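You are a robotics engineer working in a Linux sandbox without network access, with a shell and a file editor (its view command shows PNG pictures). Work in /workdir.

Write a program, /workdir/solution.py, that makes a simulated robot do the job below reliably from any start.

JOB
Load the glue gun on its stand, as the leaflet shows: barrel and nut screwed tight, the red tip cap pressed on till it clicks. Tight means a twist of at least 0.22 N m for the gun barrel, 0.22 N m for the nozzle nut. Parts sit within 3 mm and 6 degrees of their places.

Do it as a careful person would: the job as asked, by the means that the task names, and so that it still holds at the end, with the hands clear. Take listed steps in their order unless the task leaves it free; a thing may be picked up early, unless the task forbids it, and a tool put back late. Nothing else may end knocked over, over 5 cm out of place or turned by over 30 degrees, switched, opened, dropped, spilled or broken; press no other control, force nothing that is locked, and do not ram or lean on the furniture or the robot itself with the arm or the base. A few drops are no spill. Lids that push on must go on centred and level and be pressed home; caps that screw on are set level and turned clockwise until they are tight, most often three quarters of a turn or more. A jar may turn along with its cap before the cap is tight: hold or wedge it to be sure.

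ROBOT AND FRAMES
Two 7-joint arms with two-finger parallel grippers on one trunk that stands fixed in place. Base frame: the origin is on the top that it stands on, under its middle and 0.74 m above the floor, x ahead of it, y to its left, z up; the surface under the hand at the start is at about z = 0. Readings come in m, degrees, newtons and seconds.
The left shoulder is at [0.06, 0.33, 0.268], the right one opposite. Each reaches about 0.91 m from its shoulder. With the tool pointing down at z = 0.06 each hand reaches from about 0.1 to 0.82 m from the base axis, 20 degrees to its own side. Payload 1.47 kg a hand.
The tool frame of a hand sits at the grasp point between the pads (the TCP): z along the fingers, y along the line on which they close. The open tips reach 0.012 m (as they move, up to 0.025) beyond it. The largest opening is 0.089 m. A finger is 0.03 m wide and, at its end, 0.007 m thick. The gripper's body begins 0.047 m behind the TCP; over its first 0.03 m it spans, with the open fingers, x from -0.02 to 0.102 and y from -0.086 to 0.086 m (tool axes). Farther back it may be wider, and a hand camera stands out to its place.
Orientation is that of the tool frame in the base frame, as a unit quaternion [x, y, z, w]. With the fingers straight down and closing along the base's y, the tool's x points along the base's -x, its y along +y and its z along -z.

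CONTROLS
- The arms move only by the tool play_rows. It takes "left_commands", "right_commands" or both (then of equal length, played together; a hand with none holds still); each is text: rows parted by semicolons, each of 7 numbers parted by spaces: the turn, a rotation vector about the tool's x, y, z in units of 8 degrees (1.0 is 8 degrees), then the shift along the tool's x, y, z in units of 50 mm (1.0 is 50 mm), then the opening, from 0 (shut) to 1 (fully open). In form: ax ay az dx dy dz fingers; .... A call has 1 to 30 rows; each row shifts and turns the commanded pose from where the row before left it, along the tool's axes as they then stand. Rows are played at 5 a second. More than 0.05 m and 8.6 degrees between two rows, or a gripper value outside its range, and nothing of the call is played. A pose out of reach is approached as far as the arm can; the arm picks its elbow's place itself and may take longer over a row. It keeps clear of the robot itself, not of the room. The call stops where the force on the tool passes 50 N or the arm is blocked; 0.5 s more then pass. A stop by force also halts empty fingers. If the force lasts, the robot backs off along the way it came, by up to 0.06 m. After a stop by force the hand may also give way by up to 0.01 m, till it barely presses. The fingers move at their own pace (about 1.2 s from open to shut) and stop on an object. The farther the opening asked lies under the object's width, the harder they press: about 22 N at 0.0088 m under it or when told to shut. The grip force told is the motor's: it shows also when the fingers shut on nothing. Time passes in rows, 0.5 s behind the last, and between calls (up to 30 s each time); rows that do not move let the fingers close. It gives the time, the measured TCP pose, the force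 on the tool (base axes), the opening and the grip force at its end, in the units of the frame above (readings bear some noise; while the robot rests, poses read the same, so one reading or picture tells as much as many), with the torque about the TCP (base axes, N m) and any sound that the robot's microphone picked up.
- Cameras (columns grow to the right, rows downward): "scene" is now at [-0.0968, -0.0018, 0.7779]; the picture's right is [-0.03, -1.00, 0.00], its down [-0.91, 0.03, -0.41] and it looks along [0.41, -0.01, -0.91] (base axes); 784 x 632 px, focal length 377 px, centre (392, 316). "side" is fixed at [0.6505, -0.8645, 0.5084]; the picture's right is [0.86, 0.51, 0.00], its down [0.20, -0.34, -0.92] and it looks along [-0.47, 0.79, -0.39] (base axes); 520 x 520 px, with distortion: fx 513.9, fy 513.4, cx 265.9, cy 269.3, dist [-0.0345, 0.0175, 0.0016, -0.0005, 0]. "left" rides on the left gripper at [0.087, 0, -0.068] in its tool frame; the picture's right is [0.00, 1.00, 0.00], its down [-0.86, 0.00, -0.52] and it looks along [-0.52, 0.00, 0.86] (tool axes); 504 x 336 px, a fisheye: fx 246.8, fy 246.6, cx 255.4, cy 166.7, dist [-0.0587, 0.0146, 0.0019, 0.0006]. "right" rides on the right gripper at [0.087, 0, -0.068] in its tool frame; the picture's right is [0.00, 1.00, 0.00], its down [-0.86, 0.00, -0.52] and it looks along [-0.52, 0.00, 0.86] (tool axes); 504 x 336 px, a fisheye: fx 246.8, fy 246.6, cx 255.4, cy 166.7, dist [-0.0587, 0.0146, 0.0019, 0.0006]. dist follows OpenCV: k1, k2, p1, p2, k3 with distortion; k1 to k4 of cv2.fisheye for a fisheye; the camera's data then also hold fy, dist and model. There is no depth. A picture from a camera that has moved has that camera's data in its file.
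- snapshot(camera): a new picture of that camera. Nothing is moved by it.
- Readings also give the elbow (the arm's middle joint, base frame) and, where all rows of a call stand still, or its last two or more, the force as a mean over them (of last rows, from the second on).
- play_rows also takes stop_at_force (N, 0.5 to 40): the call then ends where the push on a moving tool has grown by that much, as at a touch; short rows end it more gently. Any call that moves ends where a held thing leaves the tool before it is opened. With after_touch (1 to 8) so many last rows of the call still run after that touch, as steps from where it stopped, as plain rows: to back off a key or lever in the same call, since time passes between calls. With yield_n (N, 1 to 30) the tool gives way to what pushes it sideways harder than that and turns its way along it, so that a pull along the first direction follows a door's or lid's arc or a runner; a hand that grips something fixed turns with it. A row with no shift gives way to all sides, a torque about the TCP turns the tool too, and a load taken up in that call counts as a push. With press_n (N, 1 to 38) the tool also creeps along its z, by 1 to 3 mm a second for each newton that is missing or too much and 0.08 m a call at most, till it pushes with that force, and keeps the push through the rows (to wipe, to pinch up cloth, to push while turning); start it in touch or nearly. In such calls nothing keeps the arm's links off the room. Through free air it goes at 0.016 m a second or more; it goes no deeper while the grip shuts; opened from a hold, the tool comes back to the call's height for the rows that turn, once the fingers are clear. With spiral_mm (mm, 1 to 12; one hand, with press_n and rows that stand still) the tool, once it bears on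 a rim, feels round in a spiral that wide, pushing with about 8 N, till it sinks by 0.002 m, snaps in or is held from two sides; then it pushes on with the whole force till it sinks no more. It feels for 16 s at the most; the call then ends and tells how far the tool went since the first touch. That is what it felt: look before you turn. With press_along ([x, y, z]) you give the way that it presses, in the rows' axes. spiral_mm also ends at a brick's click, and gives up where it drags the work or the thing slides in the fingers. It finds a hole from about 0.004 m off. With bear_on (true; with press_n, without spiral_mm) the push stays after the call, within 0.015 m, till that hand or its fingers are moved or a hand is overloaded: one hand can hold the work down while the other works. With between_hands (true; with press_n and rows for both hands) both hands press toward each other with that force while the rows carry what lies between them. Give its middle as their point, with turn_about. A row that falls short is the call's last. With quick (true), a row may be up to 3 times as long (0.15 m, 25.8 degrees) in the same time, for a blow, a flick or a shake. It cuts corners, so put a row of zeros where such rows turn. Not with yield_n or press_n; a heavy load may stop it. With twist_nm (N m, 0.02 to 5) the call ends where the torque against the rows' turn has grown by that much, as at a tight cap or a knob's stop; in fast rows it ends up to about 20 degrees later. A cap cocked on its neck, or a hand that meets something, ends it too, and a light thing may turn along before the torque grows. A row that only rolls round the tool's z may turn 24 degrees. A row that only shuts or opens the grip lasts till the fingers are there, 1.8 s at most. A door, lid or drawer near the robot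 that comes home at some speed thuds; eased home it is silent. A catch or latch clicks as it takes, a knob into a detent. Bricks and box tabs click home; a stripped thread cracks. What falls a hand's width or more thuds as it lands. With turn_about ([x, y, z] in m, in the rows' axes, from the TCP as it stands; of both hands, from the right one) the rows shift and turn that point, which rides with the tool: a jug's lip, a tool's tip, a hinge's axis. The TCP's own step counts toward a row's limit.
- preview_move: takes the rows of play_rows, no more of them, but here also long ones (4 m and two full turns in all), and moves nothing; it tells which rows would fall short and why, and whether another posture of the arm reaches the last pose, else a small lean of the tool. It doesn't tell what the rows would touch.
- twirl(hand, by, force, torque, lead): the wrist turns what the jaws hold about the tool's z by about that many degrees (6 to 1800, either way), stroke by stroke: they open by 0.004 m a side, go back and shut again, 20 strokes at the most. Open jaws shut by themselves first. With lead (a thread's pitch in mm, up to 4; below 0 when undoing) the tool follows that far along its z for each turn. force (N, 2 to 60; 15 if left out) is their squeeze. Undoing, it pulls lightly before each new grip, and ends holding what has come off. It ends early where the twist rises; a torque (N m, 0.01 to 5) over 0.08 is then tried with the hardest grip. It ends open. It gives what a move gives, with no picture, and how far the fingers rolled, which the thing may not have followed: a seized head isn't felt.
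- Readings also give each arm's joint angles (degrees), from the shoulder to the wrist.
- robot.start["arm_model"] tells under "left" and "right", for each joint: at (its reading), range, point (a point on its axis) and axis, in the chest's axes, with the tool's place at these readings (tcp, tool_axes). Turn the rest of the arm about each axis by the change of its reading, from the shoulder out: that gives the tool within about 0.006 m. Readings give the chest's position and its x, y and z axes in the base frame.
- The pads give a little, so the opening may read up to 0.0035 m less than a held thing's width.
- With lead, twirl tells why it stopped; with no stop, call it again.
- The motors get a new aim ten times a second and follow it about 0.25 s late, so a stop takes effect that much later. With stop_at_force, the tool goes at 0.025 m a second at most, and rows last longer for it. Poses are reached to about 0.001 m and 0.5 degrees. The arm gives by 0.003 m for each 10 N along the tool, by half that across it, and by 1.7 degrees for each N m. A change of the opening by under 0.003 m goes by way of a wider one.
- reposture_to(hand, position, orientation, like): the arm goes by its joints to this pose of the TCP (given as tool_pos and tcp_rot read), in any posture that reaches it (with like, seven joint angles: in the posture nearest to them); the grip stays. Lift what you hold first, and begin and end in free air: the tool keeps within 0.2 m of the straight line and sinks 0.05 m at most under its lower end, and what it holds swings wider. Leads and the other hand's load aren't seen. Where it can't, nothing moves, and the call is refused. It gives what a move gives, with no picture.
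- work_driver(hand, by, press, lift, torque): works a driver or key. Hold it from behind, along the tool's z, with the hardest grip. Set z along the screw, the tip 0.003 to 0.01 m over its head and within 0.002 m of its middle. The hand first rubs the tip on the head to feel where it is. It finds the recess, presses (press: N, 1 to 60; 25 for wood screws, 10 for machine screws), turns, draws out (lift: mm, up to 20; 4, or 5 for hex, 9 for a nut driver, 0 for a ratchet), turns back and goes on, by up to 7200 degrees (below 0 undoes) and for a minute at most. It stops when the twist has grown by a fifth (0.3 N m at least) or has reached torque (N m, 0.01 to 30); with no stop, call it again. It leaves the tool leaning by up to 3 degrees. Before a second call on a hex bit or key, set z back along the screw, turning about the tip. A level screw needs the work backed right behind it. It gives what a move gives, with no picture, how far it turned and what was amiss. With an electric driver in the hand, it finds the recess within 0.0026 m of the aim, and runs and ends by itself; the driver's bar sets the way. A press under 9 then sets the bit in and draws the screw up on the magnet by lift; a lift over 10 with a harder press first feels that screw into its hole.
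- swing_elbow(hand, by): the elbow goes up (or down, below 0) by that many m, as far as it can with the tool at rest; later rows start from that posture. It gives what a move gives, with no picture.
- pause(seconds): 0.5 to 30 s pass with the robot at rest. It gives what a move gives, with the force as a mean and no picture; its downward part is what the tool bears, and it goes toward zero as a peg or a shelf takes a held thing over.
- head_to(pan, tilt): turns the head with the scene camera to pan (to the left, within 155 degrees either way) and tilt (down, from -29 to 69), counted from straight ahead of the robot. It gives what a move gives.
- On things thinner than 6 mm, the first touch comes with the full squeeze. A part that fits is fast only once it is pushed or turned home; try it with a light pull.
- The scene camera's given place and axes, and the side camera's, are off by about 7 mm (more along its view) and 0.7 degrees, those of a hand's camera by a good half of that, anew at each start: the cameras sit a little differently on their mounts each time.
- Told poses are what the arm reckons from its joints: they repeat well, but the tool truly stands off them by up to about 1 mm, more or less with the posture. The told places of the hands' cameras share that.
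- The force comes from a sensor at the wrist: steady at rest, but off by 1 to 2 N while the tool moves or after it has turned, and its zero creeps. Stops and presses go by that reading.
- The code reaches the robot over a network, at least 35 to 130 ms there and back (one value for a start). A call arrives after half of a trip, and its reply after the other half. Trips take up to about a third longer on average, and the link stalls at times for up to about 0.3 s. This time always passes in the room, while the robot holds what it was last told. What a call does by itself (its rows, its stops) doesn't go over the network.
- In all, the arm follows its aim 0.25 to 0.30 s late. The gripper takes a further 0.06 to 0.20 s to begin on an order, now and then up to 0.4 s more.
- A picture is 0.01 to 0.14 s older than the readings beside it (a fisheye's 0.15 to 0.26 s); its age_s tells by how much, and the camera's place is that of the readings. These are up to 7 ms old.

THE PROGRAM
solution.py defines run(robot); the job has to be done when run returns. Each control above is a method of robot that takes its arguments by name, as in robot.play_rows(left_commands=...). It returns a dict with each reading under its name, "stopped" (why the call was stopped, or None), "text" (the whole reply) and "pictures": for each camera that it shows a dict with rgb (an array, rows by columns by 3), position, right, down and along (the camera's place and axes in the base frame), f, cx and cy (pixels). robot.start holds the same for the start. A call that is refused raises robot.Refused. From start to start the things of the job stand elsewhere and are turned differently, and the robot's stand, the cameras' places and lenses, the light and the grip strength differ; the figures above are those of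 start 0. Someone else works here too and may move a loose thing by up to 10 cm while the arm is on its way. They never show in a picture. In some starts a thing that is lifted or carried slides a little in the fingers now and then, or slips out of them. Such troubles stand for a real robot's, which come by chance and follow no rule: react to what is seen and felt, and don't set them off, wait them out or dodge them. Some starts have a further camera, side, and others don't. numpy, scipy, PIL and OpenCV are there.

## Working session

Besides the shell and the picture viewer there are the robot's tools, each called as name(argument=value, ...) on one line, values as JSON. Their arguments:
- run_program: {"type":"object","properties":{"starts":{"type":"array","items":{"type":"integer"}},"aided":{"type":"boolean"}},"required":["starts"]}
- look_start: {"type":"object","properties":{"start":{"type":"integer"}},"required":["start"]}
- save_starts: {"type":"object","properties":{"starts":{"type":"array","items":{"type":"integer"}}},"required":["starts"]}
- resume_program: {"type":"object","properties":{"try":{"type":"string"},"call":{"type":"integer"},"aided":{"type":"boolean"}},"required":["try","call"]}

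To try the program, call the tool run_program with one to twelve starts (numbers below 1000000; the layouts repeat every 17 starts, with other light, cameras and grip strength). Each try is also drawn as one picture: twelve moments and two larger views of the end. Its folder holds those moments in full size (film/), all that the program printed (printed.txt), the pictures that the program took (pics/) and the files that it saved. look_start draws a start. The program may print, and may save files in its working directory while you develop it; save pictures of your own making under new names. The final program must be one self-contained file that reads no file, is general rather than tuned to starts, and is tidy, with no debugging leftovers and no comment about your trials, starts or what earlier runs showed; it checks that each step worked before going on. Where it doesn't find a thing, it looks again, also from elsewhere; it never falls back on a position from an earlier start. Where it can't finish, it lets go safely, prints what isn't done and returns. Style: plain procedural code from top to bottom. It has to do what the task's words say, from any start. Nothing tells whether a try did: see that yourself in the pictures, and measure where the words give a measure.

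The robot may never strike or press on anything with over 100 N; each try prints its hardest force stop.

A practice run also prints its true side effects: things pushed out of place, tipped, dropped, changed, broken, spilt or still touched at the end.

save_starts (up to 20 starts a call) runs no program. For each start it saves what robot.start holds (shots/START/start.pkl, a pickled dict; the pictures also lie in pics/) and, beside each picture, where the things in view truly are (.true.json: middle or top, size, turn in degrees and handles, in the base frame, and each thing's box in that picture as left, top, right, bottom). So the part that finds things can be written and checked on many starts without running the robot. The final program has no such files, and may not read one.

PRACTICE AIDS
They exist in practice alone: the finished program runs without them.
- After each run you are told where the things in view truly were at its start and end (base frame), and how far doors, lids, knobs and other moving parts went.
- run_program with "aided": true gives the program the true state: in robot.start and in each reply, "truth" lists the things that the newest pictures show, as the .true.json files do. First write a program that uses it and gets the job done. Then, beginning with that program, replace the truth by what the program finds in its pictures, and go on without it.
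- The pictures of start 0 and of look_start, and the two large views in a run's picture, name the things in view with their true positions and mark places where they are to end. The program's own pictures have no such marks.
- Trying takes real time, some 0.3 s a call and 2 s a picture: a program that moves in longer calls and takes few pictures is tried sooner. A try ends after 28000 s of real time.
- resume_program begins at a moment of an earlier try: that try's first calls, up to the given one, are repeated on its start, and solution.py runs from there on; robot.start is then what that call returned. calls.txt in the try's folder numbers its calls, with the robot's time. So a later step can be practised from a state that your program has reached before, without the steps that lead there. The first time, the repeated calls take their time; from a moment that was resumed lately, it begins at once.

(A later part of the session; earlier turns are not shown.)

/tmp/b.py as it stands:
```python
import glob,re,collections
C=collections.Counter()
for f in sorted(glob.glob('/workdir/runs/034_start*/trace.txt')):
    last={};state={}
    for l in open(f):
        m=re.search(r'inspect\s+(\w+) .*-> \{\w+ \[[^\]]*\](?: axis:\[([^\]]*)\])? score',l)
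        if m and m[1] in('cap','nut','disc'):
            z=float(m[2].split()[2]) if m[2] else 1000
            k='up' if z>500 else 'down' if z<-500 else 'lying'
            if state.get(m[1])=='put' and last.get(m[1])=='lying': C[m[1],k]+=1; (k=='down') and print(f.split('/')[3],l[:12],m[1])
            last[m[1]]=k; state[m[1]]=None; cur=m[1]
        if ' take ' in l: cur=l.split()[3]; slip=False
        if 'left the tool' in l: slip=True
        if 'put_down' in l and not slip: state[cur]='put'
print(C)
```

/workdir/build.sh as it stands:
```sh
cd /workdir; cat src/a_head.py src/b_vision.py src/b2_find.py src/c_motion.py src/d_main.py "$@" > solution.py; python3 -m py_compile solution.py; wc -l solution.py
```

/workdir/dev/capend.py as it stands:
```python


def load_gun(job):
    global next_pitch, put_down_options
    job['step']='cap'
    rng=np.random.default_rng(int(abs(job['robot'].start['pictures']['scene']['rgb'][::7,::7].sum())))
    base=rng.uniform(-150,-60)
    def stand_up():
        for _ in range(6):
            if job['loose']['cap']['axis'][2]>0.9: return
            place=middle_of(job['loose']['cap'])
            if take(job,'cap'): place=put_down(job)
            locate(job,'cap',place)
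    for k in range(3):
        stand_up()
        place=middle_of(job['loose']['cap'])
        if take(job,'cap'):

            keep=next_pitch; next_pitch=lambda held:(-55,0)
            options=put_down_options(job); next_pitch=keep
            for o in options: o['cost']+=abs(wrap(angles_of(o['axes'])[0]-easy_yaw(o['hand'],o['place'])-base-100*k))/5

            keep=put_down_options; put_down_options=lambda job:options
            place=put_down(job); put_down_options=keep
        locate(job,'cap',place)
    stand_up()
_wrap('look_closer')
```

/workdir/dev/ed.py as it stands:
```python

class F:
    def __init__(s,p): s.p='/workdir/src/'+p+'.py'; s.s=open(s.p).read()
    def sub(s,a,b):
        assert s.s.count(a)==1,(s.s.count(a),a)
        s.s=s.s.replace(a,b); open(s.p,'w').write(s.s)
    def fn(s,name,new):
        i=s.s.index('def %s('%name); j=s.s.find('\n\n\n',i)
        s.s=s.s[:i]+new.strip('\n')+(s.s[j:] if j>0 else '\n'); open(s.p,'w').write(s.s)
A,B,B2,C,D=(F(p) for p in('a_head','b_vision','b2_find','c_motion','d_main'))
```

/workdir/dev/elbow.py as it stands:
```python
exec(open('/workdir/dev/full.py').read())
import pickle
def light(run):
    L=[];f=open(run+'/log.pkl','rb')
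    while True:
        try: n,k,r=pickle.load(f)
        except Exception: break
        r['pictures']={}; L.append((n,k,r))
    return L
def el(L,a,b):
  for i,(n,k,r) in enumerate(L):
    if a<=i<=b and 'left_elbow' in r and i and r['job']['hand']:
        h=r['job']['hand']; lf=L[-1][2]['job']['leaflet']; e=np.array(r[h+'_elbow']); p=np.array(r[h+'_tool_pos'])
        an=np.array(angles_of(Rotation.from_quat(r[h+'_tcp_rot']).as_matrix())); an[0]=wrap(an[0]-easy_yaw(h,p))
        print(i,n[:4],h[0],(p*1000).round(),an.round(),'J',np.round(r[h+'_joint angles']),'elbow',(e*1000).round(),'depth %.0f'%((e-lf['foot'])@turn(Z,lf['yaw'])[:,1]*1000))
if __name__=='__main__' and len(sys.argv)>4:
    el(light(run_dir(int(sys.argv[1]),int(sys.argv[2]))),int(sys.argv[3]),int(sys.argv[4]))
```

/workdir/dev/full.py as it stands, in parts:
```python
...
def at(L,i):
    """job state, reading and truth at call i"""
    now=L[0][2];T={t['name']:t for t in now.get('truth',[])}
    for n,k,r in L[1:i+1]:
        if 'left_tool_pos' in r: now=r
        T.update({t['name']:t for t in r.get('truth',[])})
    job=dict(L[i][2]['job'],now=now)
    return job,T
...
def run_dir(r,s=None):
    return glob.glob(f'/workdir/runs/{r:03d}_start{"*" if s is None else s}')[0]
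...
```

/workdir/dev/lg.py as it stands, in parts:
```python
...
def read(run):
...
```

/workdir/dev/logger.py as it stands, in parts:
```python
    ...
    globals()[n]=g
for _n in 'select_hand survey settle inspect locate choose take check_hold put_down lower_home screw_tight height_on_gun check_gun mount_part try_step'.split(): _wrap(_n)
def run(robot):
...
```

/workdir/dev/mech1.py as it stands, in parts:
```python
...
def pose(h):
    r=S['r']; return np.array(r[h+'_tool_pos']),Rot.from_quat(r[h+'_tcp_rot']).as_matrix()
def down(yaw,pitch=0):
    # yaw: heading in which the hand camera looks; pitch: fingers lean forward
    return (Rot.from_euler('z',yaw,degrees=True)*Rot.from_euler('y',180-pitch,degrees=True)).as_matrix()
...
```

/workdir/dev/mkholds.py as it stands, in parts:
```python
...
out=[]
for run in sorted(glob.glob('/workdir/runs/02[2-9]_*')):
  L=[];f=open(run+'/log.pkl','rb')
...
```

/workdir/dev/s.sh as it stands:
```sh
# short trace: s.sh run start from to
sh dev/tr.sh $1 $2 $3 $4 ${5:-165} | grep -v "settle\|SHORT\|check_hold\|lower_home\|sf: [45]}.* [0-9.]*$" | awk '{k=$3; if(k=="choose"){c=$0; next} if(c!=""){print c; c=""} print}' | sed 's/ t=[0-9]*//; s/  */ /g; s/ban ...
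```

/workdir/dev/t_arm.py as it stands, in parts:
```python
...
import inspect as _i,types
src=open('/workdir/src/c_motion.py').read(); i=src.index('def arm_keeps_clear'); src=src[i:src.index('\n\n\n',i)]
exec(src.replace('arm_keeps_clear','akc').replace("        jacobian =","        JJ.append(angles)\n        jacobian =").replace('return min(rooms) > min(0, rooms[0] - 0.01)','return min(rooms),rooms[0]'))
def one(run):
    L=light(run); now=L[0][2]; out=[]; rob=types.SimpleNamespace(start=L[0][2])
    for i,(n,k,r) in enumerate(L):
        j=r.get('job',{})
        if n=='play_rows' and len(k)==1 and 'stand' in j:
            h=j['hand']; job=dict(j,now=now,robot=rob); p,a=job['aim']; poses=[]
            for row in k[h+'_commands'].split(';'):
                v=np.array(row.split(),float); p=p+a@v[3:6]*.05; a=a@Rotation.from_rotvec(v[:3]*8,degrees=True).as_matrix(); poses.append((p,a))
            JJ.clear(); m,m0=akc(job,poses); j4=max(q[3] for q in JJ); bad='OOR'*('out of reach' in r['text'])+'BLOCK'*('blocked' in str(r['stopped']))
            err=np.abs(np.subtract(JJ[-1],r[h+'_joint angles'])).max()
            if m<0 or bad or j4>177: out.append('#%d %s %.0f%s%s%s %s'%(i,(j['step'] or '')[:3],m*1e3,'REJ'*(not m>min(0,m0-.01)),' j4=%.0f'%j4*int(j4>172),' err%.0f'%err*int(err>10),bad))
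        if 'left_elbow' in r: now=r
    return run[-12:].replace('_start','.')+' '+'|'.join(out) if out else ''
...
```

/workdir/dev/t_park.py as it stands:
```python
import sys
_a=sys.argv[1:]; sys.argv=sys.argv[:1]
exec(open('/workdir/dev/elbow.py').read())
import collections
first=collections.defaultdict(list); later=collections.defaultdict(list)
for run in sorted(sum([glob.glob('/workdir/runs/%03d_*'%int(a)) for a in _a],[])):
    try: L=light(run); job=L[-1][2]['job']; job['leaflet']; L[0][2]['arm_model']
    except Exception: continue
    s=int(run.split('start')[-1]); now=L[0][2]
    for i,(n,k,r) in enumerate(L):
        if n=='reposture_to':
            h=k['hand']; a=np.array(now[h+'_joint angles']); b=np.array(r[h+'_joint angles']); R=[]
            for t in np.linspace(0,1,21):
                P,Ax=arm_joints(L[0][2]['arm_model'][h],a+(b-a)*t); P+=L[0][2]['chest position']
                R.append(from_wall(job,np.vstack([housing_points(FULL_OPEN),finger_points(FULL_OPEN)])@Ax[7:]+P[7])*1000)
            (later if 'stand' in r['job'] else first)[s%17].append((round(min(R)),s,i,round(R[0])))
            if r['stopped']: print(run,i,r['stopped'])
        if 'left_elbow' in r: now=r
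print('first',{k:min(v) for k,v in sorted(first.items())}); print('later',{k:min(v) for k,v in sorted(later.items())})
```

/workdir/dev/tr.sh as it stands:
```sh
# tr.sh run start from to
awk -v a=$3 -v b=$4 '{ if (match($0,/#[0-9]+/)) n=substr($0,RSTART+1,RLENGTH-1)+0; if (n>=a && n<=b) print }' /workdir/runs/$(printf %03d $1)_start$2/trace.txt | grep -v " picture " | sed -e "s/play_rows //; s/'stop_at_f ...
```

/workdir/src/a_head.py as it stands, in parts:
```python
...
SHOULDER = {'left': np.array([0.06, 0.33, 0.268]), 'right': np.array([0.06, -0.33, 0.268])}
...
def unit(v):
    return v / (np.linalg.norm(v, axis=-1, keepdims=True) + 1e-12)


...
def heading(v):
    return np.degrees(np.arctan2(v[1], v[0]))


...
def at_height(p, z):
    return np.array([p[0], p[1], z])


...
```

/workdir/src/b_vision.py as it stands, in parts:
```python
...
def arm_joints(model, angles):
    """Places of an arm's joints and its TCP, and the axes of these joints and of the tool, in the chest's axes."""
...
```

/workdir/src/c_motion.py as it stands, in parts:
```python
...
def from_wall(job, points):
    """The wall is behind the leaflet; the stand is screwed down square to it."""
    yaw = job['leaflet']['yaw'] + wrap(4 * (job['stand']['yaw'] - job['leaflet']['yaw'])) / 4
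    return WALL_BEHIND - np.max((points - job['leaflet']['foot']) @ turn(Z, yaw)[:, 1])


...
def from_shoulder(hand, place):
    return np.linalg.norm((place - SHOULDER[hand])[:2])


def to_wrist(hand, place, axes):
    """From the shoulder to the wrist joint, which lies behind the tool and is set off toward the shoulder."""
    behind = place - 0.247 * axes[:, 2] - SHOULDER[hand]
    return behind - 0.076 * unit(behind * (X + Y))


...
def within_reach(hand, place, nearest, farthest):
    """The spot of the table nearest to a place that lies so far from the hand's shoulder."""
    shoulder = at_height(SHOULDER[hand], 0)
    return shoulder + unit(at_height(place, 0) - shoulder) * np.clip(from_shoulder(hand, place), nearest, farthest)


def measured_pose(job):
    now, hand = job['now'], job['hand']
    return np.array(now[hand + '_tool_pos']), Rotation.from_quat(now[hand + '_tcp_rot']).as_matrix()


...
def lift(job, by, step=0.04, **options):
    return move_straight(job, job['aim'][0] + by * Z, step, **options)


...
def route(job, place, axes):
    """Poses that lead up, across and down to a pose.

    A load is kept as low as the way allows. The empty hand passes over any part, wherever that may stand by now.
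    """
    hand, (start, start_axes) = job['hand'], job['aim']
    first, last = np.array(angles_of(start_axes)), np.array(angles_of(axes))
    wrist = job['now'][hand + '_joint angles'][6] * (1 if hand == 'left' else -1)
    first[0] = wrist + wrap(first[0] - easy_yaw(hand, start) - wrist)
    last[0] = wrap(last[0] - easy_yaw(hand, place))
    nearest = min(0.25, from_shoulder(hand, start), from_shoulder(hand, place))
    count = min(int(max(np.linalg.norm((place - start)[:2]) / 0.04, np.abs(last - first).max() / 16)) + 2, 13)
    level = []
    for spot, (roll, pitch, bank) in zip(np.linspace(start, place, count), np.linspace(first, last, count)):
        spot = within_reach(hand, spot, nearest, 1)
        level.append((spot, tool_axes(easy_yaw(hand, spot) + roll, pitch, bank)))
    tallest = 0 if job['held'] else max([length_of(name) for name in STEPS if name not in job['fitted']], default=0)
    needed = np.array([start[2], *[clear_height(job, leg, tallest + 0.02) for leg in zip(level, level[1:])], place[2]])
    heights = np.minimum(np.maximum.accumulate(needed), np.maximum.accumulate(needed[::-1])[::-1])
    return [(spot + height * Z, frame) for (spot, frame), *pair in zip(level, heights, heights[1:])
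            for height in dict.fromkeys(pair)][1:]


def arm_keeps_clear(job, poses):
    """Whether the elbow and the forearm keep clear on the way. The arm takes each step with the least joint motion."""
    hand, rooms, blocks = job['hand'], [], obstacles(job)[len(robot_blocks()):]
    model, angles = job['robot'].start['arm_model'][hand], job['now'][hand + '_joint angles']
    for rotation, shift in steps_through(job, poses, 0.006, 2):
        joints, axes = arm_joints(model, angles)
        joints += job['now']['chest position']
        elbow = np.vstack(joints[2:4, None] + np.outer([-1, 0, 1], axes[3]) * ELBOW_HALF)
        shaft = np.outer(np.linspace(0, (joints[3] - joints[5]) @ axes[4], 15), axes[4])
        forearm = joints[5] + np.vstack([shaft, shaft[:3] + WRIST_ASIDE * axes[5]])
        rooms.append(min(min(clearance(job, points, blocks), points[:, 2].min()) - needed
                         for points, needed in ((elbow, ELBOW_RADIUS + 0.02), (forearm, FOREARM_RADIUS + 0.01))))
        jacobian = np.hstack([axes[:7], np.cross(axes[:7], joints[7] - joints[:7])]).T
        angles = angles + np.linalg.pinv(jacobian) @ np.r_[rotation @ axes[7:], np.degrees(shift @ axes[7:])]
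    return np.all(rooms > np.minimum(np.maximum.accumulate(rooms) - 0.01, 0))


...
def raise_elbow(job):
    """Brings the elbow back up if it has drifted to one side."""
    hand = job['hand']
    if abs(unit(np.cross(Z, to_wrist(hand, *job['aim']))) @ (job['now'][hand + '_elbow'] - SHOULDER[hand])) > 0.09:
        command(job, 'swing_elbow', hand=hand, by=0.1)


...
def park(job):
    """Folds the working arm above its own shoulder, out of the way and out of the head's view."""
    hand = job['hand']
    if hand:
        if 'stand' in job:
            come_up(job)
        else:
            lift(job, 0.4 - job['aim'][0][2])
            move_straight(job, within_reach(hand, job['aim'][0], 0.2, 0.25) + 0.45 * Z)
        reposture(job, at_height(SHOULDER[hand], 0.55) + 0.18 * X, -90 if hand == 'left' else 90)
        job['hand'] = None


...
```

```bash
cd /workdir && python3 - <<'EOF'
s=open('dev/t_arm.py').read()
s=s.replace("'return min(rooms) > min(0, rooms[0] - 0.01)','return min(rooms),rooms[0]'","'return np.all','return min(rooms),np.all'").replace("(not m>min(0,m0-.01))","(not m0)").replace("if m<0 or bad or j4>177","if m<0 or bad")
open('dev/t_arm.py','w').write(s)
EOF
OMP_NUM_THREADS=1 timeout 570 python3 dev/t_arm.py 27 32 34 | cut -c1-300 | tail -40
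```

```text
027.177 #75 dis -7REJ j4=175 err12 |#76 dis -45 |#78 dis -35 |#79 dis -47REJ |#81 dis -46 err24 |#92 dis 132 err82 OOR
032.194 #86 dis 182 err41 OOR
032.202 #326 cap -3 |#327 cap -3 |#440 cap -4 |#510 cap -2 |#579 cap -3 |#649 cap -2 
032.211 #67 dis -27REJ j4=175 |#69 dis -35 |#70 dis -46REJ |#72 dis -44 err26 |#83 dis 132 err82 OOR
034.213 #56 cap -34 |#58 cap -32 
034.215 #292 cap -4 |#335 cap -21 |#337 cap -14 
034.216 #185 cap -6 |#214 cap -13 |#216 cap -22 |#217 cap -22 
034.217 #90 cap -7 |#91 cap -7 
034.218 #89 cap -39 |#91 cap -40 |#146 cap -20REJ err11 |#148 cap -14 |#149 cap -14 |#151 cap -5 j4=174 |#172 cap 68 err32 OOR|#223 cap -4 |#224 cap -4 
```

```bash
cd /workdir && sed -i 's/select_hand survey settle/select_hand come_up look_closer survey settle/' dev/logger.py && sed -i "/^_wrap('look_closer')/d" dev/capend.py && sh build.sh dev/logger.py dev/capend.py; cat > dev/moved.py <<'EOF'
# things whose true place changed while they were not the present step's part
import sys
_a=sys.argv[1:]; sys.argv=sys.argv[:1]
exec(open('/workdir/dev/elbow.py').read())
for run in sorted(sum([glob.glob('/workdir/runs/%03d_*'%int(a)) for a in _a],[])):
    L=light(run); last={}; out=[]; steps=[r.get('job',{}).get('step') for n,k,r in L]
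    for i,(n,k,r) in enumerate(L):
        for t in r.get('truth',[]):
            c=np.array(t['centre']); p=last.get(t['name'])
            if p and np.linalg.norm(c-p[0])>0.0025 and t['name'] not in [NM.get(s) for s in steps[p[1]:i+1]]:
                out.append('%s %.0fmm #%d-%d(%s)'%(t['name'].split()[-1],np.linalg.norm(c-p[0])*1e3,p[1],i,steps[i]))
            last[t['name']]=c,i
    F=[i for i,(n,k,r) in enumerate(L) for h in SHOULDER if h+'_joint angles' in r and abs(r[h+'_joint angles'][4])>100 and r[h+'_joint angles'][5]<0]
    if out or F: print(run[-12:],out,'flipped %s'%F[:12] if F else '')
EOF
OMP_NUM_THREADS=1 python3 dev/moved.py 26 27 32 34 | cut -c1-250
```

```text
1660 solution.py
026_start126 ['leaflet 22mm #74-75(disc)', 'leaflet 4mm #80-81(disc)'] flipped [81, 84, 88, 90, 91, 92]
026_start140 ['cartridge 4mm #119-120(barrel)', 'cartridge 3mm #120-121(barrel)'] 
026_start143 ['leaflet 26mm #74-75(disc)', 'leaflet 4mm #80-81(disc)'] flipped [81, 84, 88, 90, 91, 92]
026_start167 ['cartridge 5mm #183-184(barrel)', 'cartridge 6mm #184-185(barrel)'] 
027_start177 ['leaflet 23mm #74-75(disc)', 'leaflet 4mm #80-81(disc)'] flipped [81, 84, 88, 90, 91, 92]
027_start180 ['nozzle 3mm #255-256(nut)'] 
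032_start194 [] flipped [72, 75, 86]
032_start201 ['cartridge 3mm #210-211(barrel)', 'cartridge 4mm #211-212(barrel)'] 
032_start202 [] flipped [291, 292, 293, 294, 295, 298, 300, 302, 304, 306, 310, 312]
032_start211 ['leaflet 26mm #66-67(disc)'] flipped [72, 75, 79, 81, 82, 83]
034_start216 ['seal 7mm #214-215(cap)', 'seal 4mm #216-217(cap)'] flipped [119, 122, 126, 128, 130, 132, 134, 136, 142, 144, 210, 211]
034_start217 [] flipped [93, 94, 97, 101, 103, 105, 107, 109, 111, 112, 114, 115]
034_start218 [] flipped [181, 184, 186, 189, 191, 195, 197, 199, 201, 212, 213, 214]
```

run_program(starts=[211,216,217,218], aided=true)

```text
start 211: the program ran to its end; ended at 555 s after 273 calls; force stops 0; side effects: none; picture: runs/036_start211/film.png
truly, at the start (base frame, m): pusher disc middle [0.135, 0.22, 0.009], turned 15.0 degrees; short glue cartridge middle [0.324, -0.245, 0.051], turned 155.0 degrees; neck seal middle [0.46, -0.18, 0.027], turned -45.0 degrees; bead nozzle middle [0.399, -0.134, 0.034], turned 66.0 degrees; gun barrel middle [0.186, 0.044, 0.05], turned 137.0 degrees; nozzle nut middle [0.386, -0.213, 0.015], turned -131.0 degrees; tip cap middle [0.212, -0.029, 0.01], turned 45.0 degrees; leaflet middle [0.521, 0.071, 0.133], turned -41.0 degrees
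truly, at the end (base frame, m): pusher disc middle [0.135, 0.22, 0.009], turned 15.0 degrees; short glue cartridge middle [0.324, -0.245, 0.051], turned 155.0 degrees; neck seal middle [0.46, -0.18, 0.027], turned -45.0 degrees; bead nozzle middle [0.399, -0.134, 0.034], turned 66.0 degrees; gun barrel middle [0.186, 0.044, 0.05], turned 137.0 degrees; nozzle nut middle [0.386, -0.213, 0.015], turned -131.0 degrees; tip cap middle [0.433, -0.325, 0.01], turned -74.0 degrees
The glue gun is loaded.

start 216: the program ran to its end; ended at 420 s after 205 calls; force stops 0; side effects: none; picture: runs/036_start216/film.png
truly, at the start (base frame, m): pusher disc middle [0.606, 0.271, 0.009], turned -53.0 degrees; short glue cartridge middle [0.366, 0.269, 0.051], turned -133.0 degrees; neck seal middle [0.245, -0.035, 0.027], turned -135.0 degrees; bead nozzle middle [0.33, -0.039, 0.034], turned -38.0 degrees; gun barrel middle [0.481, 0.216, 0.05], turned -101.0 degrees; nozzle nut middle [0.232, 0.03, 0.015], turned -64.0 degrees; tip cap middle [0.175, 0.237, 0.01], turned -6.0 degrees; leaflet middle [0.562, -0.014, 0.133], turned -133.0 degrees
truly, at the end (base frame, m): pusher disc middle [0.606, 0.271, 0.009], turned -53.0 degrees; short glue cartridge middle [0.366, 0.269, 0.051], turned -133.0 degrees; neck seal middle [0.245, -0.035, 0.027], turned -135.0 degrees; bead nozzle middle [0.33, -0.039, 0.034], turned -38.0 degrees; gun barrel middle [0.481, 0.216, 0.05], turned -101.0 degrees; nozzle nut middle [0.232, 0.03, 0.015], turned -64.0 degrees; tip cap middle [0.501, 0.402, 0.01], turned 107.0 degrees
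The glue gun is loaded.

start 217: the program ran to its end; ended at 555 s after 257 calls; force stops 0; side effects: none; picture: runs/036_start217/film.png
truly, at the start (base frame, m): pusher disc middle [0.391, 0.085, 0.009], turned 49.0 degrees; short glue cartridge middle [0.379, -0.073, 0.051], turned -90.0 degrees; neck seal middle [0.398, -0.352, 0.027], turned -90.0 degrees; bead nozzle middle [0.317, -0.45, 0.034], turned 173.0 degrees; gun barrel middle [0.456, -0.096, 0.05], turned 137.0 degrees; nozzle nut middle [0.267, -0.083, 0.015], turned 60.0 degrees; tip cap middle [0.309, -0.305, 0.01], turned 125.0 degrees; leaflet middle [0.622, -0.158, 0.133], turned -90.0 degrees
truly, at the end (base frame, m): pusher disc middle [0.391, 0.085, 0.009], turned 49.0 degrees; short glue cartridge middle [0.379, -0.073, 0.051], turned -90.0 degrees; neck seal middle [0.398, -0.352, 0.027], turned -90.0 degrees; bead nozzle middle [0.317, -0.45, 0.034], turned 173.0 degrees; gun barrel middle [0.456, -0.096, 0.05], turned 137.0 degrees; nozzle nut middle [0.267, -0.083, 0.015], turned 60.0 degrees; tip cap middle [0.198, 0.032, 0.01], turned -39.0 degrees
The glue gun is loaded.

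start 218: the program ran to its end; ended at 568 s after 258 calls; force stops 0; side effects: none; picture: runs/036_start218/film.png
truly, at the start (base frame, m): pusher disc middle [0.156, 0.197, 0.009], turned -159.0 degrees; short glue cartridge middle [0.189, -0.229, 0.051], turned 45.0 degrees; neck seal middle [0.471, -0.196, 0.015], turned -52.0 degrees; bead nozzle middle [0.156, -0.066, 0.008], turned 56.0 degrees; gun barrel middle [0.21, 0.029, 0.05], turned -44.0 degrees; nozzle nut middle [0.402, -0.075, 0.015], turned -90.0 degrees; tip cap middle [0.47, -0.286, 0.01], turned -109.0 degrees; leaflet middle [0.506, 0.086, 0.133], turned -46.0 degrees
truly, at the end (base frame, m): pusher disc middle [0.156, 0.197, 0.009], turned -159.0 degrees; short glue cartridge middle [0.189, -0.229, 0.051], turned 45.0 degrees; neck seal middle [0.471, -0.196, 0.015], turned -52.0 degrees; bead nozzle middle [0.156, -0.066, 0.008], turned 56.0 degrees; gun barrel middle [0.21, 0.029, 0.05], turned -44.0 degrees; nozzle nut middle [0.402, -0.075, 0.015], turned -90.0 degrees; tip cap middle [0.371, -0.324, 0.01], turned 165.0 degrees
The glue gun is loaded.
```

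```bash
cd /workdir && export OMP_NUM_THREADS=1; python3 dev/moved.py 36; python3 dev/t_park.py 36; python3 dev/t_arm.py 36; python3 dev/wall.py 36; echo; python3 dev/events.py 36; sed -i 's#034_start#036_start#' /tmp/b.py; python3 /tmp/b.py; python3 dev/elbow.py 36 211 1 8 | cut -c1-140; sh build.sh dev/logger.py
```

```text
036_start211 [] flipped [192, 193, 194, 195, 196, 197, 198]
036_start216 [] flipped [153, 154, 156, 157, 158, 160, 162, 163, 164, 165, 166, 167]
036_start217 [] flipped [80, 81, 82, 83, 84, 121, 122, 124, 125]
036_start218 [] flipped [177, 178, 179, 180, 181, 182, 183, 184]
first {7: (41, 211, 3, 64), 12: (29, 216, 6, 172), 13: (356, 217, 6, 356), 14: (44, 218, 3, 103)}
later {7: (7, 211, 199, 185), 12: (-5, 216, 168, 238), 13: (99, 217, 85, 307), 14: (30, 218, 25, 299)}
036.211 #158 cap -3 |#159 cap -3 |#195 cap -59 |#197 cap 12 err60 OOR|#198 cap 59 err32 OOR
036.216 #166 cap 30 err72 OOR|#167 cap 22 err55 OOR
036.217 #118 cap -7 |#119 cap -7 
036.218 #82 cap -34 |#84 cap -33 |#181 cap -13 
start211 (50, 2, 'l')  | start216 (114, 8, 'r')  | start217 (363, 238, 'r')  | start218 (109, 1, 'l')  | 
036_start211  UNFINISHED i T put i T put i T put i T put i T put OOR@197 OOR@198 i T put i T put i
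036_start216  UNFINISHED i T put i T put i T put i T put OOR@166 OOR@167 i miss@185 i i
036_start217  UNFINISHED T put i OOR@82 miss@82 i T put i T put i T put i T put i T put i
036_start218  UNFINISHED i i T put i T put i T put i T put i T put i T put i
Counter({('cap', 'up'): 11})
1 play l [458. 191. 400.] [-161.    0.   -0.] J [  76.  -15.  -47.   98.  -11.   92. -151.] elbow [ 87. 380. 560.] depth 28
2 play l [296. 246. 450.] [-161.    0.   -0.] J [  68.  -44.  -23.  111.  -17.  110. -135.] elbow [ 16. 496. 511.] depth 66
3 repo l [240. 330. 550.] [-90.   0.   0.] J [  2. -36.  -0.  91.  -0. 125. -89.] elbow [-70. 334. 536.] depth -112
4 play r [ 397. -238.  400.] [165.   0.   0.] J [  64.  -30.  -34.  111.  -16.   95. -147.] elbow [  39. -442.  543.] depth -610
5 play r [ 301. -265.  450.] [165.   0.   0.] J [  61.  -44.  -22.  112.  -16.  109. -140.] elbow [  -3. -486.  514.] depth -671
6 repo r [ 240. -330.  550.] [90. -0.  0.] J [  1. -36.  -1.  91.  -0. 125. -89.] elbow [ -70. -333.  536.] depth -604
8 repo l [258. -74. 360.] [-0.  0. -0.] J [ 62.  -5.   2. 101.   0.  85.  -0.] elbow [ 71. 305. 564.] depth -38
1634 solution.py
```

```bash
cd /workdir && export OMP_NUM_THREADS=1; python3 dev/elbow.py 36 211 182 200 | cut -c1-120; python3 dev/elbow.py 36 216 146 169 | cut -c1-120;  python3 dev/elbow.py 36 217 76 86 | cut -c1-120; sh dev/s.sh 36 216 176 206 | grep -v "picture\|locate"| cut -c1-170
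```

```text
182 play r [ 476. -324.   84.] [  1. -50.  -0.] J [-114.  -52.  107.  165.  -31.  -69.   53.] elbow [ 203. -132.  438.] 
183 play r [ 476. -325.   52.] [  1. -50.  -0.] J [-120.  -58.  117.  163.  -23.  -74.   53.] elbow [ 230. -127.  404.] 
184 play r [ 476. -325.   51.] [  1. -50.  -0.] J [-120.  -58.  117.  163.  -23.  -74.   53.] elbow [ 231. -127.  402.] 
186 play r [ 475. -324.   50.] [  1. -50.  -0.] J [-120.  -58.  117.  163.  -22.  -74.   53.] elbow [ 229. -126.  403.] 
187 play r [ 476. -324.   29.] [  1. -50.  -0.] J [-122.  -62.  122.  161.  -18.  -76.   54.] elbow [ 242. -123.  380.] 
188 play r [ 476. -324.   29.] [  1. -50.  -0.] J [-122.  -62.  122.  161.  -18.  -76.   54.] elbow [ 242. -123.  380.] 
190 swin r [ 475. -323.   30.] [  0. -50.  -0.] J [-164.  -36.  165.  163.   -5.  -69.   10.] elbow [ 269. -286.  475.] 
192 play r [ 451. -312.   50.] [28. 40. -0.] J [-142.  -80.  115.   70. -142.  -94.  128.] elbow [ 319. -186.  299.] dep
193 play r [ 452. -312.   29.] [28. 40. -0.] J [-142.  -82.  116.   68. -140.  -94.  129.] elbow [ 321. -188.  285.] dep
194 play r [ 452. -311.   29.] [28. 40. -0.] J [-142.  -82.  116.   68. -140.  -94.  129.] elbow [ 321. -188.  285.] dep
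195 play r [ 452. -312.   60.] [28. 40. -0.] J [-142.  -78.  115.   70. -143.  -95.  128.] elbow [ 318. -186.  305.] dep
196 swin r [ 452. -312.   60.] [28. 40.  0.] J [-155.  -65.  151.   67. -171.  -88.  149.] elbow [ 330. -234.  350.] dep
197 play r [ 451. -311.  143.] [28. 40. -0.] J [-155.  -56.  151.   69. -175.  -95.  148.] elbow [ 314. -240.  395.] dep
198 play r [ 451. -311.  144.] [28. 40. -0.] J [-155.  -56.  151.   69. -175.  -95.  148.] elbow [ 314. -240.  395.] dep
199 repo r [ 282. -114.  360.] [ 0. -0. -0.] J [ 44. -32.   0. 125.   0.  88.  -0.] elbow [ -22. -407.  544.] depth -626
146 play l [543. 314.  82.] [-58.  -0.  -0.] J [-25.  16.  27. 125. -11.  41. -50.] elbow [186. 362. 536.] depth -439
149 play l [499. 384.  60.] [121.   0.   0.] J [-22.  12.  14. 134.  -5.  34. 125.] elbow [166. 358. 545.] depth -451
152 play l [509. 369. 142.] [-23. -48.   0.] J [-83.  12.  53. 154. -62. -30.  16.] elbow [113. 413. 549.] depth -527
153 play l [513. 364.  50.] [-61. -60.  -0.] J [ -66.   57.   32.  112. -129.  -43.   33.] elbow [196. 564. 391.] depth 
154 play l [511. 364.  50.] [-61. -60.   0.] J [ -66.   57.   32.  112. -129.  -43.   33.] elbow [196. 564. 391.] depth 
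156 play l [512. 364.  50.] [-61. -60.   0.] J [ -66.   57.   32.  112. -129.  -43.   33.] elbow [196. 564. 391.] depth 
157 play l [512. 363.  25.] [-61. -60.   0.] J [ -65.   61.   31.  110. -129.  -42.   31.] elbow [202. 570. 372.] depth 
158 play l [512. 363.  26.] [-61. -60.   0.] J [ -65.   61.   31.  110. -128.  -42.   31.] elbow [201. 570. 373.] depth 
160 swin l [512. 363.  26.] [-61. -60.   0.] J [ -48.   54.   11.  113. -109.  -55.   18.] elbow [248. 521. 397.] depth 
162 play l [509. 353.  48.] [ 0. 29.  0.] J [   4.   74.  -24.   45. -160.  -94.  170.] elbow [355. 328. 305.] depth -29
163 play l [509. 353.  29.] [-0. 29.  0.] J [   6.   77.  -30.   44. -154.  -94.  168.] elbow [357. 325. 291.] depth -28
164 play l [509. 353.  29.] [-0. 29.  0.] J [   6.   77.  -30.   44. -154.  -94.  168.] elbow [357. 325. 291.] depth -28
165 play l [509. 353.  61.] [-0. 29.  0.] J [   4.   72.  -22.   45. -162.  -95.  171.] elbow [354. 329. 313.] depth -29
166 play l [507. 353.  81.] [ 0. 29.  0.] J [   1.   68.  -11.   48. -171.  -94.  175.] elbow [351. 336. 332.] depth -30
167 play l [506. 353.  92.] [ 0. 29.  0.] J [   1.   66.  -11.   49. -171.  -95.  175.] elbow [349. 336. 340.] depth -30
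168 repo l [310. 142. 360.] [-0. -0. -0.] J [ 36. -32.   1. 124.   0.  87.  -0.] elbow [-29. 394. 545.] depth -618
77 play r [282.   6.  60.] [124.  -0.  -0.] J [  35.    6.   22.  142.   -4.   32. -120.] elbow [ 113. -270.  555.] dept
80 play r [300.   4. 141.] [-21. -47.   0.] J [ -14.  -33.   86.  145.  161.   -3. -112.] elbow [ -78. -240.  516.] dept
81 play r [305.   4. 388.] [-60. -60.   0.] J [-28. -23. 100. 104. 140. -66. -85.] elbow [ -23. -226.  534.] depth -552
82 play r [305.   4. 126.] [-60. -60.   0.] J [-64. -37. 152. 126. 119. -51. -30.] elbow [ -10. -127.  474.] depth -539
83 play r [ 318. -179.  360.] [-0.  0.  0.] J [ -48.   36.  117.  104.  148.  -94. -139.] elbow [ 196. -413.  519.] dept
84 swin r [ 318. -179.  360.] [-0.  0.  0.] J [ -70.   16.  117.  102.  165.  -86. -161.] elbow [ 125. -369.  556.] dept
85 repo r [ 318. -180.  360.] [ 0. -0. -0.] J [ 29. -35.   0. 126.   0.  88.  -0.] elbow [ -48. -390.  539.] depth -577
#177 inspect cap [489 352 12] -> {cap [491 352 0] score:1.135}
#178 choose -> <left [492 352 28] roll 27 pitch 0 cost 0 room 52 w13 p7>
#181 look_closer {cap [491 352 0] score:1.148} -> {cap [491 352 0] score:1.148}
#182 choose -> <left [492 352 28] roll 27 pitch 0 cost 0 room 52 w13 p7>
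#185 take cap -> False | held
#203 inspect cap [501 401 9] False -> {cap [501 401 0] score:1.11}
#203 inspect cap [491 352 9] -> {cap [501 401 0] score:1.11} cpu 16
#204 come_up ->
```

```bash
cd /workdir && export OMP_NUM_THREADS=1; cat > /tmp/e.py <<'EOF'
exec(open('/workdir/dev/ed.py').read())
C.sub('''    nearest = min(0.25, from_shoulder(hand, start), from_shoulder(hand, place))
    count = min(int(max(np.linalg.norm((place - start)[:2]) / 0.04, np.abs(last - first).max() / 16)) + 2, 13)
    level = []
    for spot, (roll, pitch, bank) in zip(np.linspace(start, place, count), np.linspace(first, last, count)):
''','''    stages = np.array([first, [first[0], 0, 0], [last[0], 0, 0], last])
    turned = np.cumsum([0, *np.abs(np.diff(stages, axis=0)).max(axis=1) + 0.01])
    count = min(int(max(np.linalg.norm((place - start)[:2]) / 0.04, turned[-1] / 16)) + 2, 15)
    angles = [np.interp(np.linspace(0, turned[-1], count), turned, angle) for angle in stages.T]
    nearest, level = min(0.25, from_shoulder(hand, start), from_shoulder(hand, place)), []
    for spot, roll, pitch, bank in zip(np.linspace(start, place, count), *angles):
''')
C.sub('''    """Poses that lead up, across and down to a pose.
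''','''    """Poses that lead up, across and down to a pose. The tool rolls only while it points down.
''')
C.sub('''            lift(job, 0.4 - job['aim'][0][2])
''','''            lift(job, 0.4 - job['aim'][0][2])
            raise_elbow(job)
''')
EOF
python3 /tmp/e.py; cat > /tmp/a.py <<'EOF'
import sys,types
exec(open('/workdir/dev/elbow.py').read())
src=open('/workdir/src/c_motion.py').read(); i=src.index('def arm_keeps_clear'); src=src[i:src.index('\n\n\n',i)]
exec(src.replace('arm_keeps_clear','akc').replace('return np.all','return angles,np.all'))
for run,s,seq in((36,211,(190,192)),(36,216,(149,153,162)),(36,217,(77,82)),(32,211,(70,72)),(34,216,(208,211))):
    L=light(run_dir(run,s)); job,T=at(L,seq[0]); h=job['hand']; job['robot']=types.SimpleNamespace(start=L[0][2])
    job['aim']=measured_pose(job)
    for i in seq[1:]:
        j2,_=at(L,i); goal=measured_pose(j2); job.update(held=j2['held'],loose=j2['loose'],opening=j2['opening'])
        R=route(job,*goal); a,ok=akc(job,R); print(s,i,len(R),a.round(),ok,'was',np.round(j2['now'][h+'_joint angles']))
        job['now']=dict(job['now'],**{h+'_joint angles':a}); job['aim']=goal
out=[]
for run in sorted(glob.glob('/workdir/runs/02[2-9]_*')+glob.glob('/workdir/runs/03[024]_*')):
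    try: L=light(run); job=L[-1][2]['job']; job['leaflet']; L[0][2]['arm_model']
    except Exception: continue
    if L[0][2]['time']>0: continue
    for h in SHOULDER:
        j=dict(job,hand=h,now=L[0][2],robot=types.SimpleNamespace(start=L[0][2]),held=None); j['aim']=p,ax=measured_pose(j)
        a,ok=akc(j,[(at_height(p,.4),ax),(within_reach(h,p,.2,.25)+.45*Z,ax)])
        W=[]
        for q in(L[0][2][h+'_joint angles'],a):
            P,Ax=arm_joints(L[0][2]['arm_model'][h],q); W.append(round(1000*(from_wall(job,P[2:4,None]+np.outer([-1,1],Ax[3])*.065)-.055)))
        out.append((W[1],W[0],run[-8:],h,round(float(abs(unit(np.cross(Z, to_wrist(h, p,ax))) @ (L[0][2][h + '_elbow'] - SHOULDER[h]))),2),round(a[6])))
print(sorted(out)[:8]); print(sorted(out,key=lambda o:-abs(o[-1]))[:8])
EOF
timeout 550 python3 /tmp/a.py
```

```text
211 192 13 [-180.  -29.  191.  111.  -18.   80.   -9.] True was [-142.  -80.  115.   70. -142.  -94.  128.]
216 153 19 [ -38.   23.   11.  134.   82.   56. -155.] True was [ -66.   57.   32.  112. -129.  -43.   33.]
216 162 16 [  4.  31.  -8. 103.   4.  72.  -1.] True was [   4.   74.  -24.   45. -160.  -94.  170.]
217 82 20 [-16. -26.  93. 149. -60.  38. 136.] True was [-64. -37. 152. 126. 119. -51. -30.]
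211 72 9 [  35.   26.   19.   95. -193.  -60.   92.] True was [  59.   25.  -14.   96. -174.  -60.   74.]
216 211 20 [ 186.  -35. -126.  135.  -97.   90.  157.] True was [105.  65. -48. 110. 147. -39. -47.]
[(49, 74, 'start211', 'left', 0.07, -135), (73, 80, 'start126', 'left', 0.07, -134), (75, 82, 'start126', 'left', 0.07, -134), (83, 90, 'start143', 'left', 0.07, -134), (90, 95, 'start194', 'left', 0.06, -136), (109, 117, 'start187', 'left', 0.0, -131), (110, 115, 'start177', 'left', 0.02, -137), (116, 118, 'start216', 'right', 0.0, -133)]
[(533, 564, 'start104', 'right', 0.1, -210), (544, 567, 'start167', 'right', 0.1, -209), (550, 575, 'start215', 'right', 0.1, -209), (838, 425, 'start202', 'right', 0.09, 207), (840, 427, 'start213', 'right', 0.09, 207), (838, 425, '_start66', 'right', 0.09, 206), (567, 567, 'start122', 'right', 0.09, -206), (581, 560, 'start128', 'right', 0.08, -205)]
```

```bash
cd /workdir && export OMP_NUM_THREADS=1; cat > /tmp/a.py <<'EOF'
import sys,types
exec(open('/workdir/dev/elbow.py').read())
src=open('/workdir/src/c_motion.py').read(); i=src.index('def arm_keeps_clear'); src=src[i:src.index('\n\n\n',i)]
exec(src.replace('arm_keeps_clear','akc').replace('return np.all','return angles,np.all'))
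out=[]
for run in sorted(glob.glob('/workdir/runs/02[2-9]_*')+glob.glob('/workdir/runs/03[024]_*')):
    try: L=light(run); job=L[-1][2]['job']; job['leaflet']; L[0][2]['arm_model']
    except Exception: continue
    if L[0][2]['time']>0: continue
    for h in SHOULDER:
        j=dict(job,hand=h,now=L[0][2],robot=types.SimpleNamespace(start=L[0][2]),held=None); j['aim']=p,ax=measured_pose(j)
        a,ok=akc(j,[(at_height(p,.4),ax),(within_reach(h,p,.2,.25)+.45*Z,ax)])
        a0=np.array(L[0][2][h+'_joint angles'])
        out.append((round(np.abs(a-a0).max()),run[-8:],h,p,a0.round(),a.round(),round(from_shoulder(h,p),2),heading(p-SHOULDER[h])))
out.sort(key=lambda o:-o[0])
for o in out[:24:3]+out[24::16]: print(*o[:-1])
print(len(out),np.percentile([o[-2] for o in out],[0,10,50,90,100]))
EOF
timeout 550 python3 /tmp/a.py
```

```text
91 start104 right [ 0.66 -0.33  0.22] [ -40.   41.   59.   80.  -35.   78. -160.] [ -57.  -50.   28.  116.   22.  110. -210.] 0.6
86 _start66 right [ 0.66 -0.33  0.22] [ 37.  38. -54.  81.  31.  76. 162.] [ 51. -48. -24. 114. -19. 110. 206.] 0.6
85 start122 right [ 0.66 -0.33  0.22] [ -38.   38.   54.   81.  -30.   76. -162.] [ -51.  -47.   24.  114.   19.  110. -206.] 0.6
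83 start116 right [ 0.67 -0.33  0.22] [ 35.  36. -50.  81.  28.  75. 164.] [ 48. -46. -23. 114. -18. 110. 204.] 0.61
83 start151 right [ 0.67 -0.33  0.22] [ -36.   36.   50.   81.  -28.   75. -164.] [ -48.  -47.   23.  114.   18.  110. -204.] 0.61
62 start140 left [0.55 0.02 0.29] [   9.   22.   30.   82.  -11.   79. -141.] [   4.  -40.   15.  113.   10.  106. -162.] 0.57
58 start112 left [0.53 0.03 0.32] [   8.   18.   31.   81.   -9.   84. -142.] [   4.  -40.   15.  113.   10.  106. -162.] 0.56
54 start107 left [ 0.5  -0.    0.31] [  22.   15.   18.   85.   -5.   80. -140.] [  20.  -39.    9.  113.    6.  105. -151.] 0.55
53 start218 right [ 0.55 -0.33  0.32] [ 105.  -36.  -82.   97.  -35.   89. -154.] [  71.  -53.  -29.  110.  -26.  116. -139.] 0.49
47 start137 left [ 0.46 -0.    0.33] [  30.    8.   10.   91.   -2.   81. -140.] [  29.  -38.    5.  113.    3.  105. -146.] 0.52
42 _start35 left [ 0.39 -0.05  0.33] [  45.    4.    4.   96.   -0.   80. -131.] [  45.  -38.    2.  113.    1.  105. -133.] 0.5
36 start113 right [ 0.43 -0.33  0.27] [-48. -28.  41. 129.  18.  73. 163.] [-45. -44.  22. 112.  16. 109. 156.] 0.37
32 start117 left [0.39 0.04 0.29] [  35.   -8.    6.  115.    1.   73. -140.] [  35.  -38.    3.  113.    2.  105. -142.] 0.44
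29 start160 right [ 0.45 -0.24  0.31] [  89.  -38.  -57.  118.  -31.   86. -139.] [  78.  -50.  -28.  111.  -24.  114. -131.] 0.4
25 start126 right [ 0.37 -0.14  0.33] [  59.  -26.  -22.  123.   -9.   81. -139.] [  58.  -40.  -13.  112.   -9.  106. -135.] 0.36
22 start213 left [0.32 0.03 0.37] [  43.  -15.    5.  109.    1.   86. -132.] [  44.  -38.    3.  113.    2.  105. -134.] 0.4
17 start148 left [0.33 0.32 0.36] [  62.  -53.  -33.  128.  -26.   99. -144.] [  62.  -48.  -27.  111.  -21.  112. -145.] 0.28
160 [0.28 0.34 0.42 0.56 0.61]
```

```bash
cd /workdir && export OMP_NUM_THREADS=1; cat > /tmp/e.py <<'EOF'
exec(open('/workdir/dev/ed.py').read())
C.sub('''            lift(job, 0.4 - job['aim'][0][2])
            raise_elbow(job)
''','''            lift(job, 0.4 - job['aim'][0][2])
''')
EOF
python3 /tmp/e.py; sh build.sh dev/logger.py
```

```text
1636 solution.py
```

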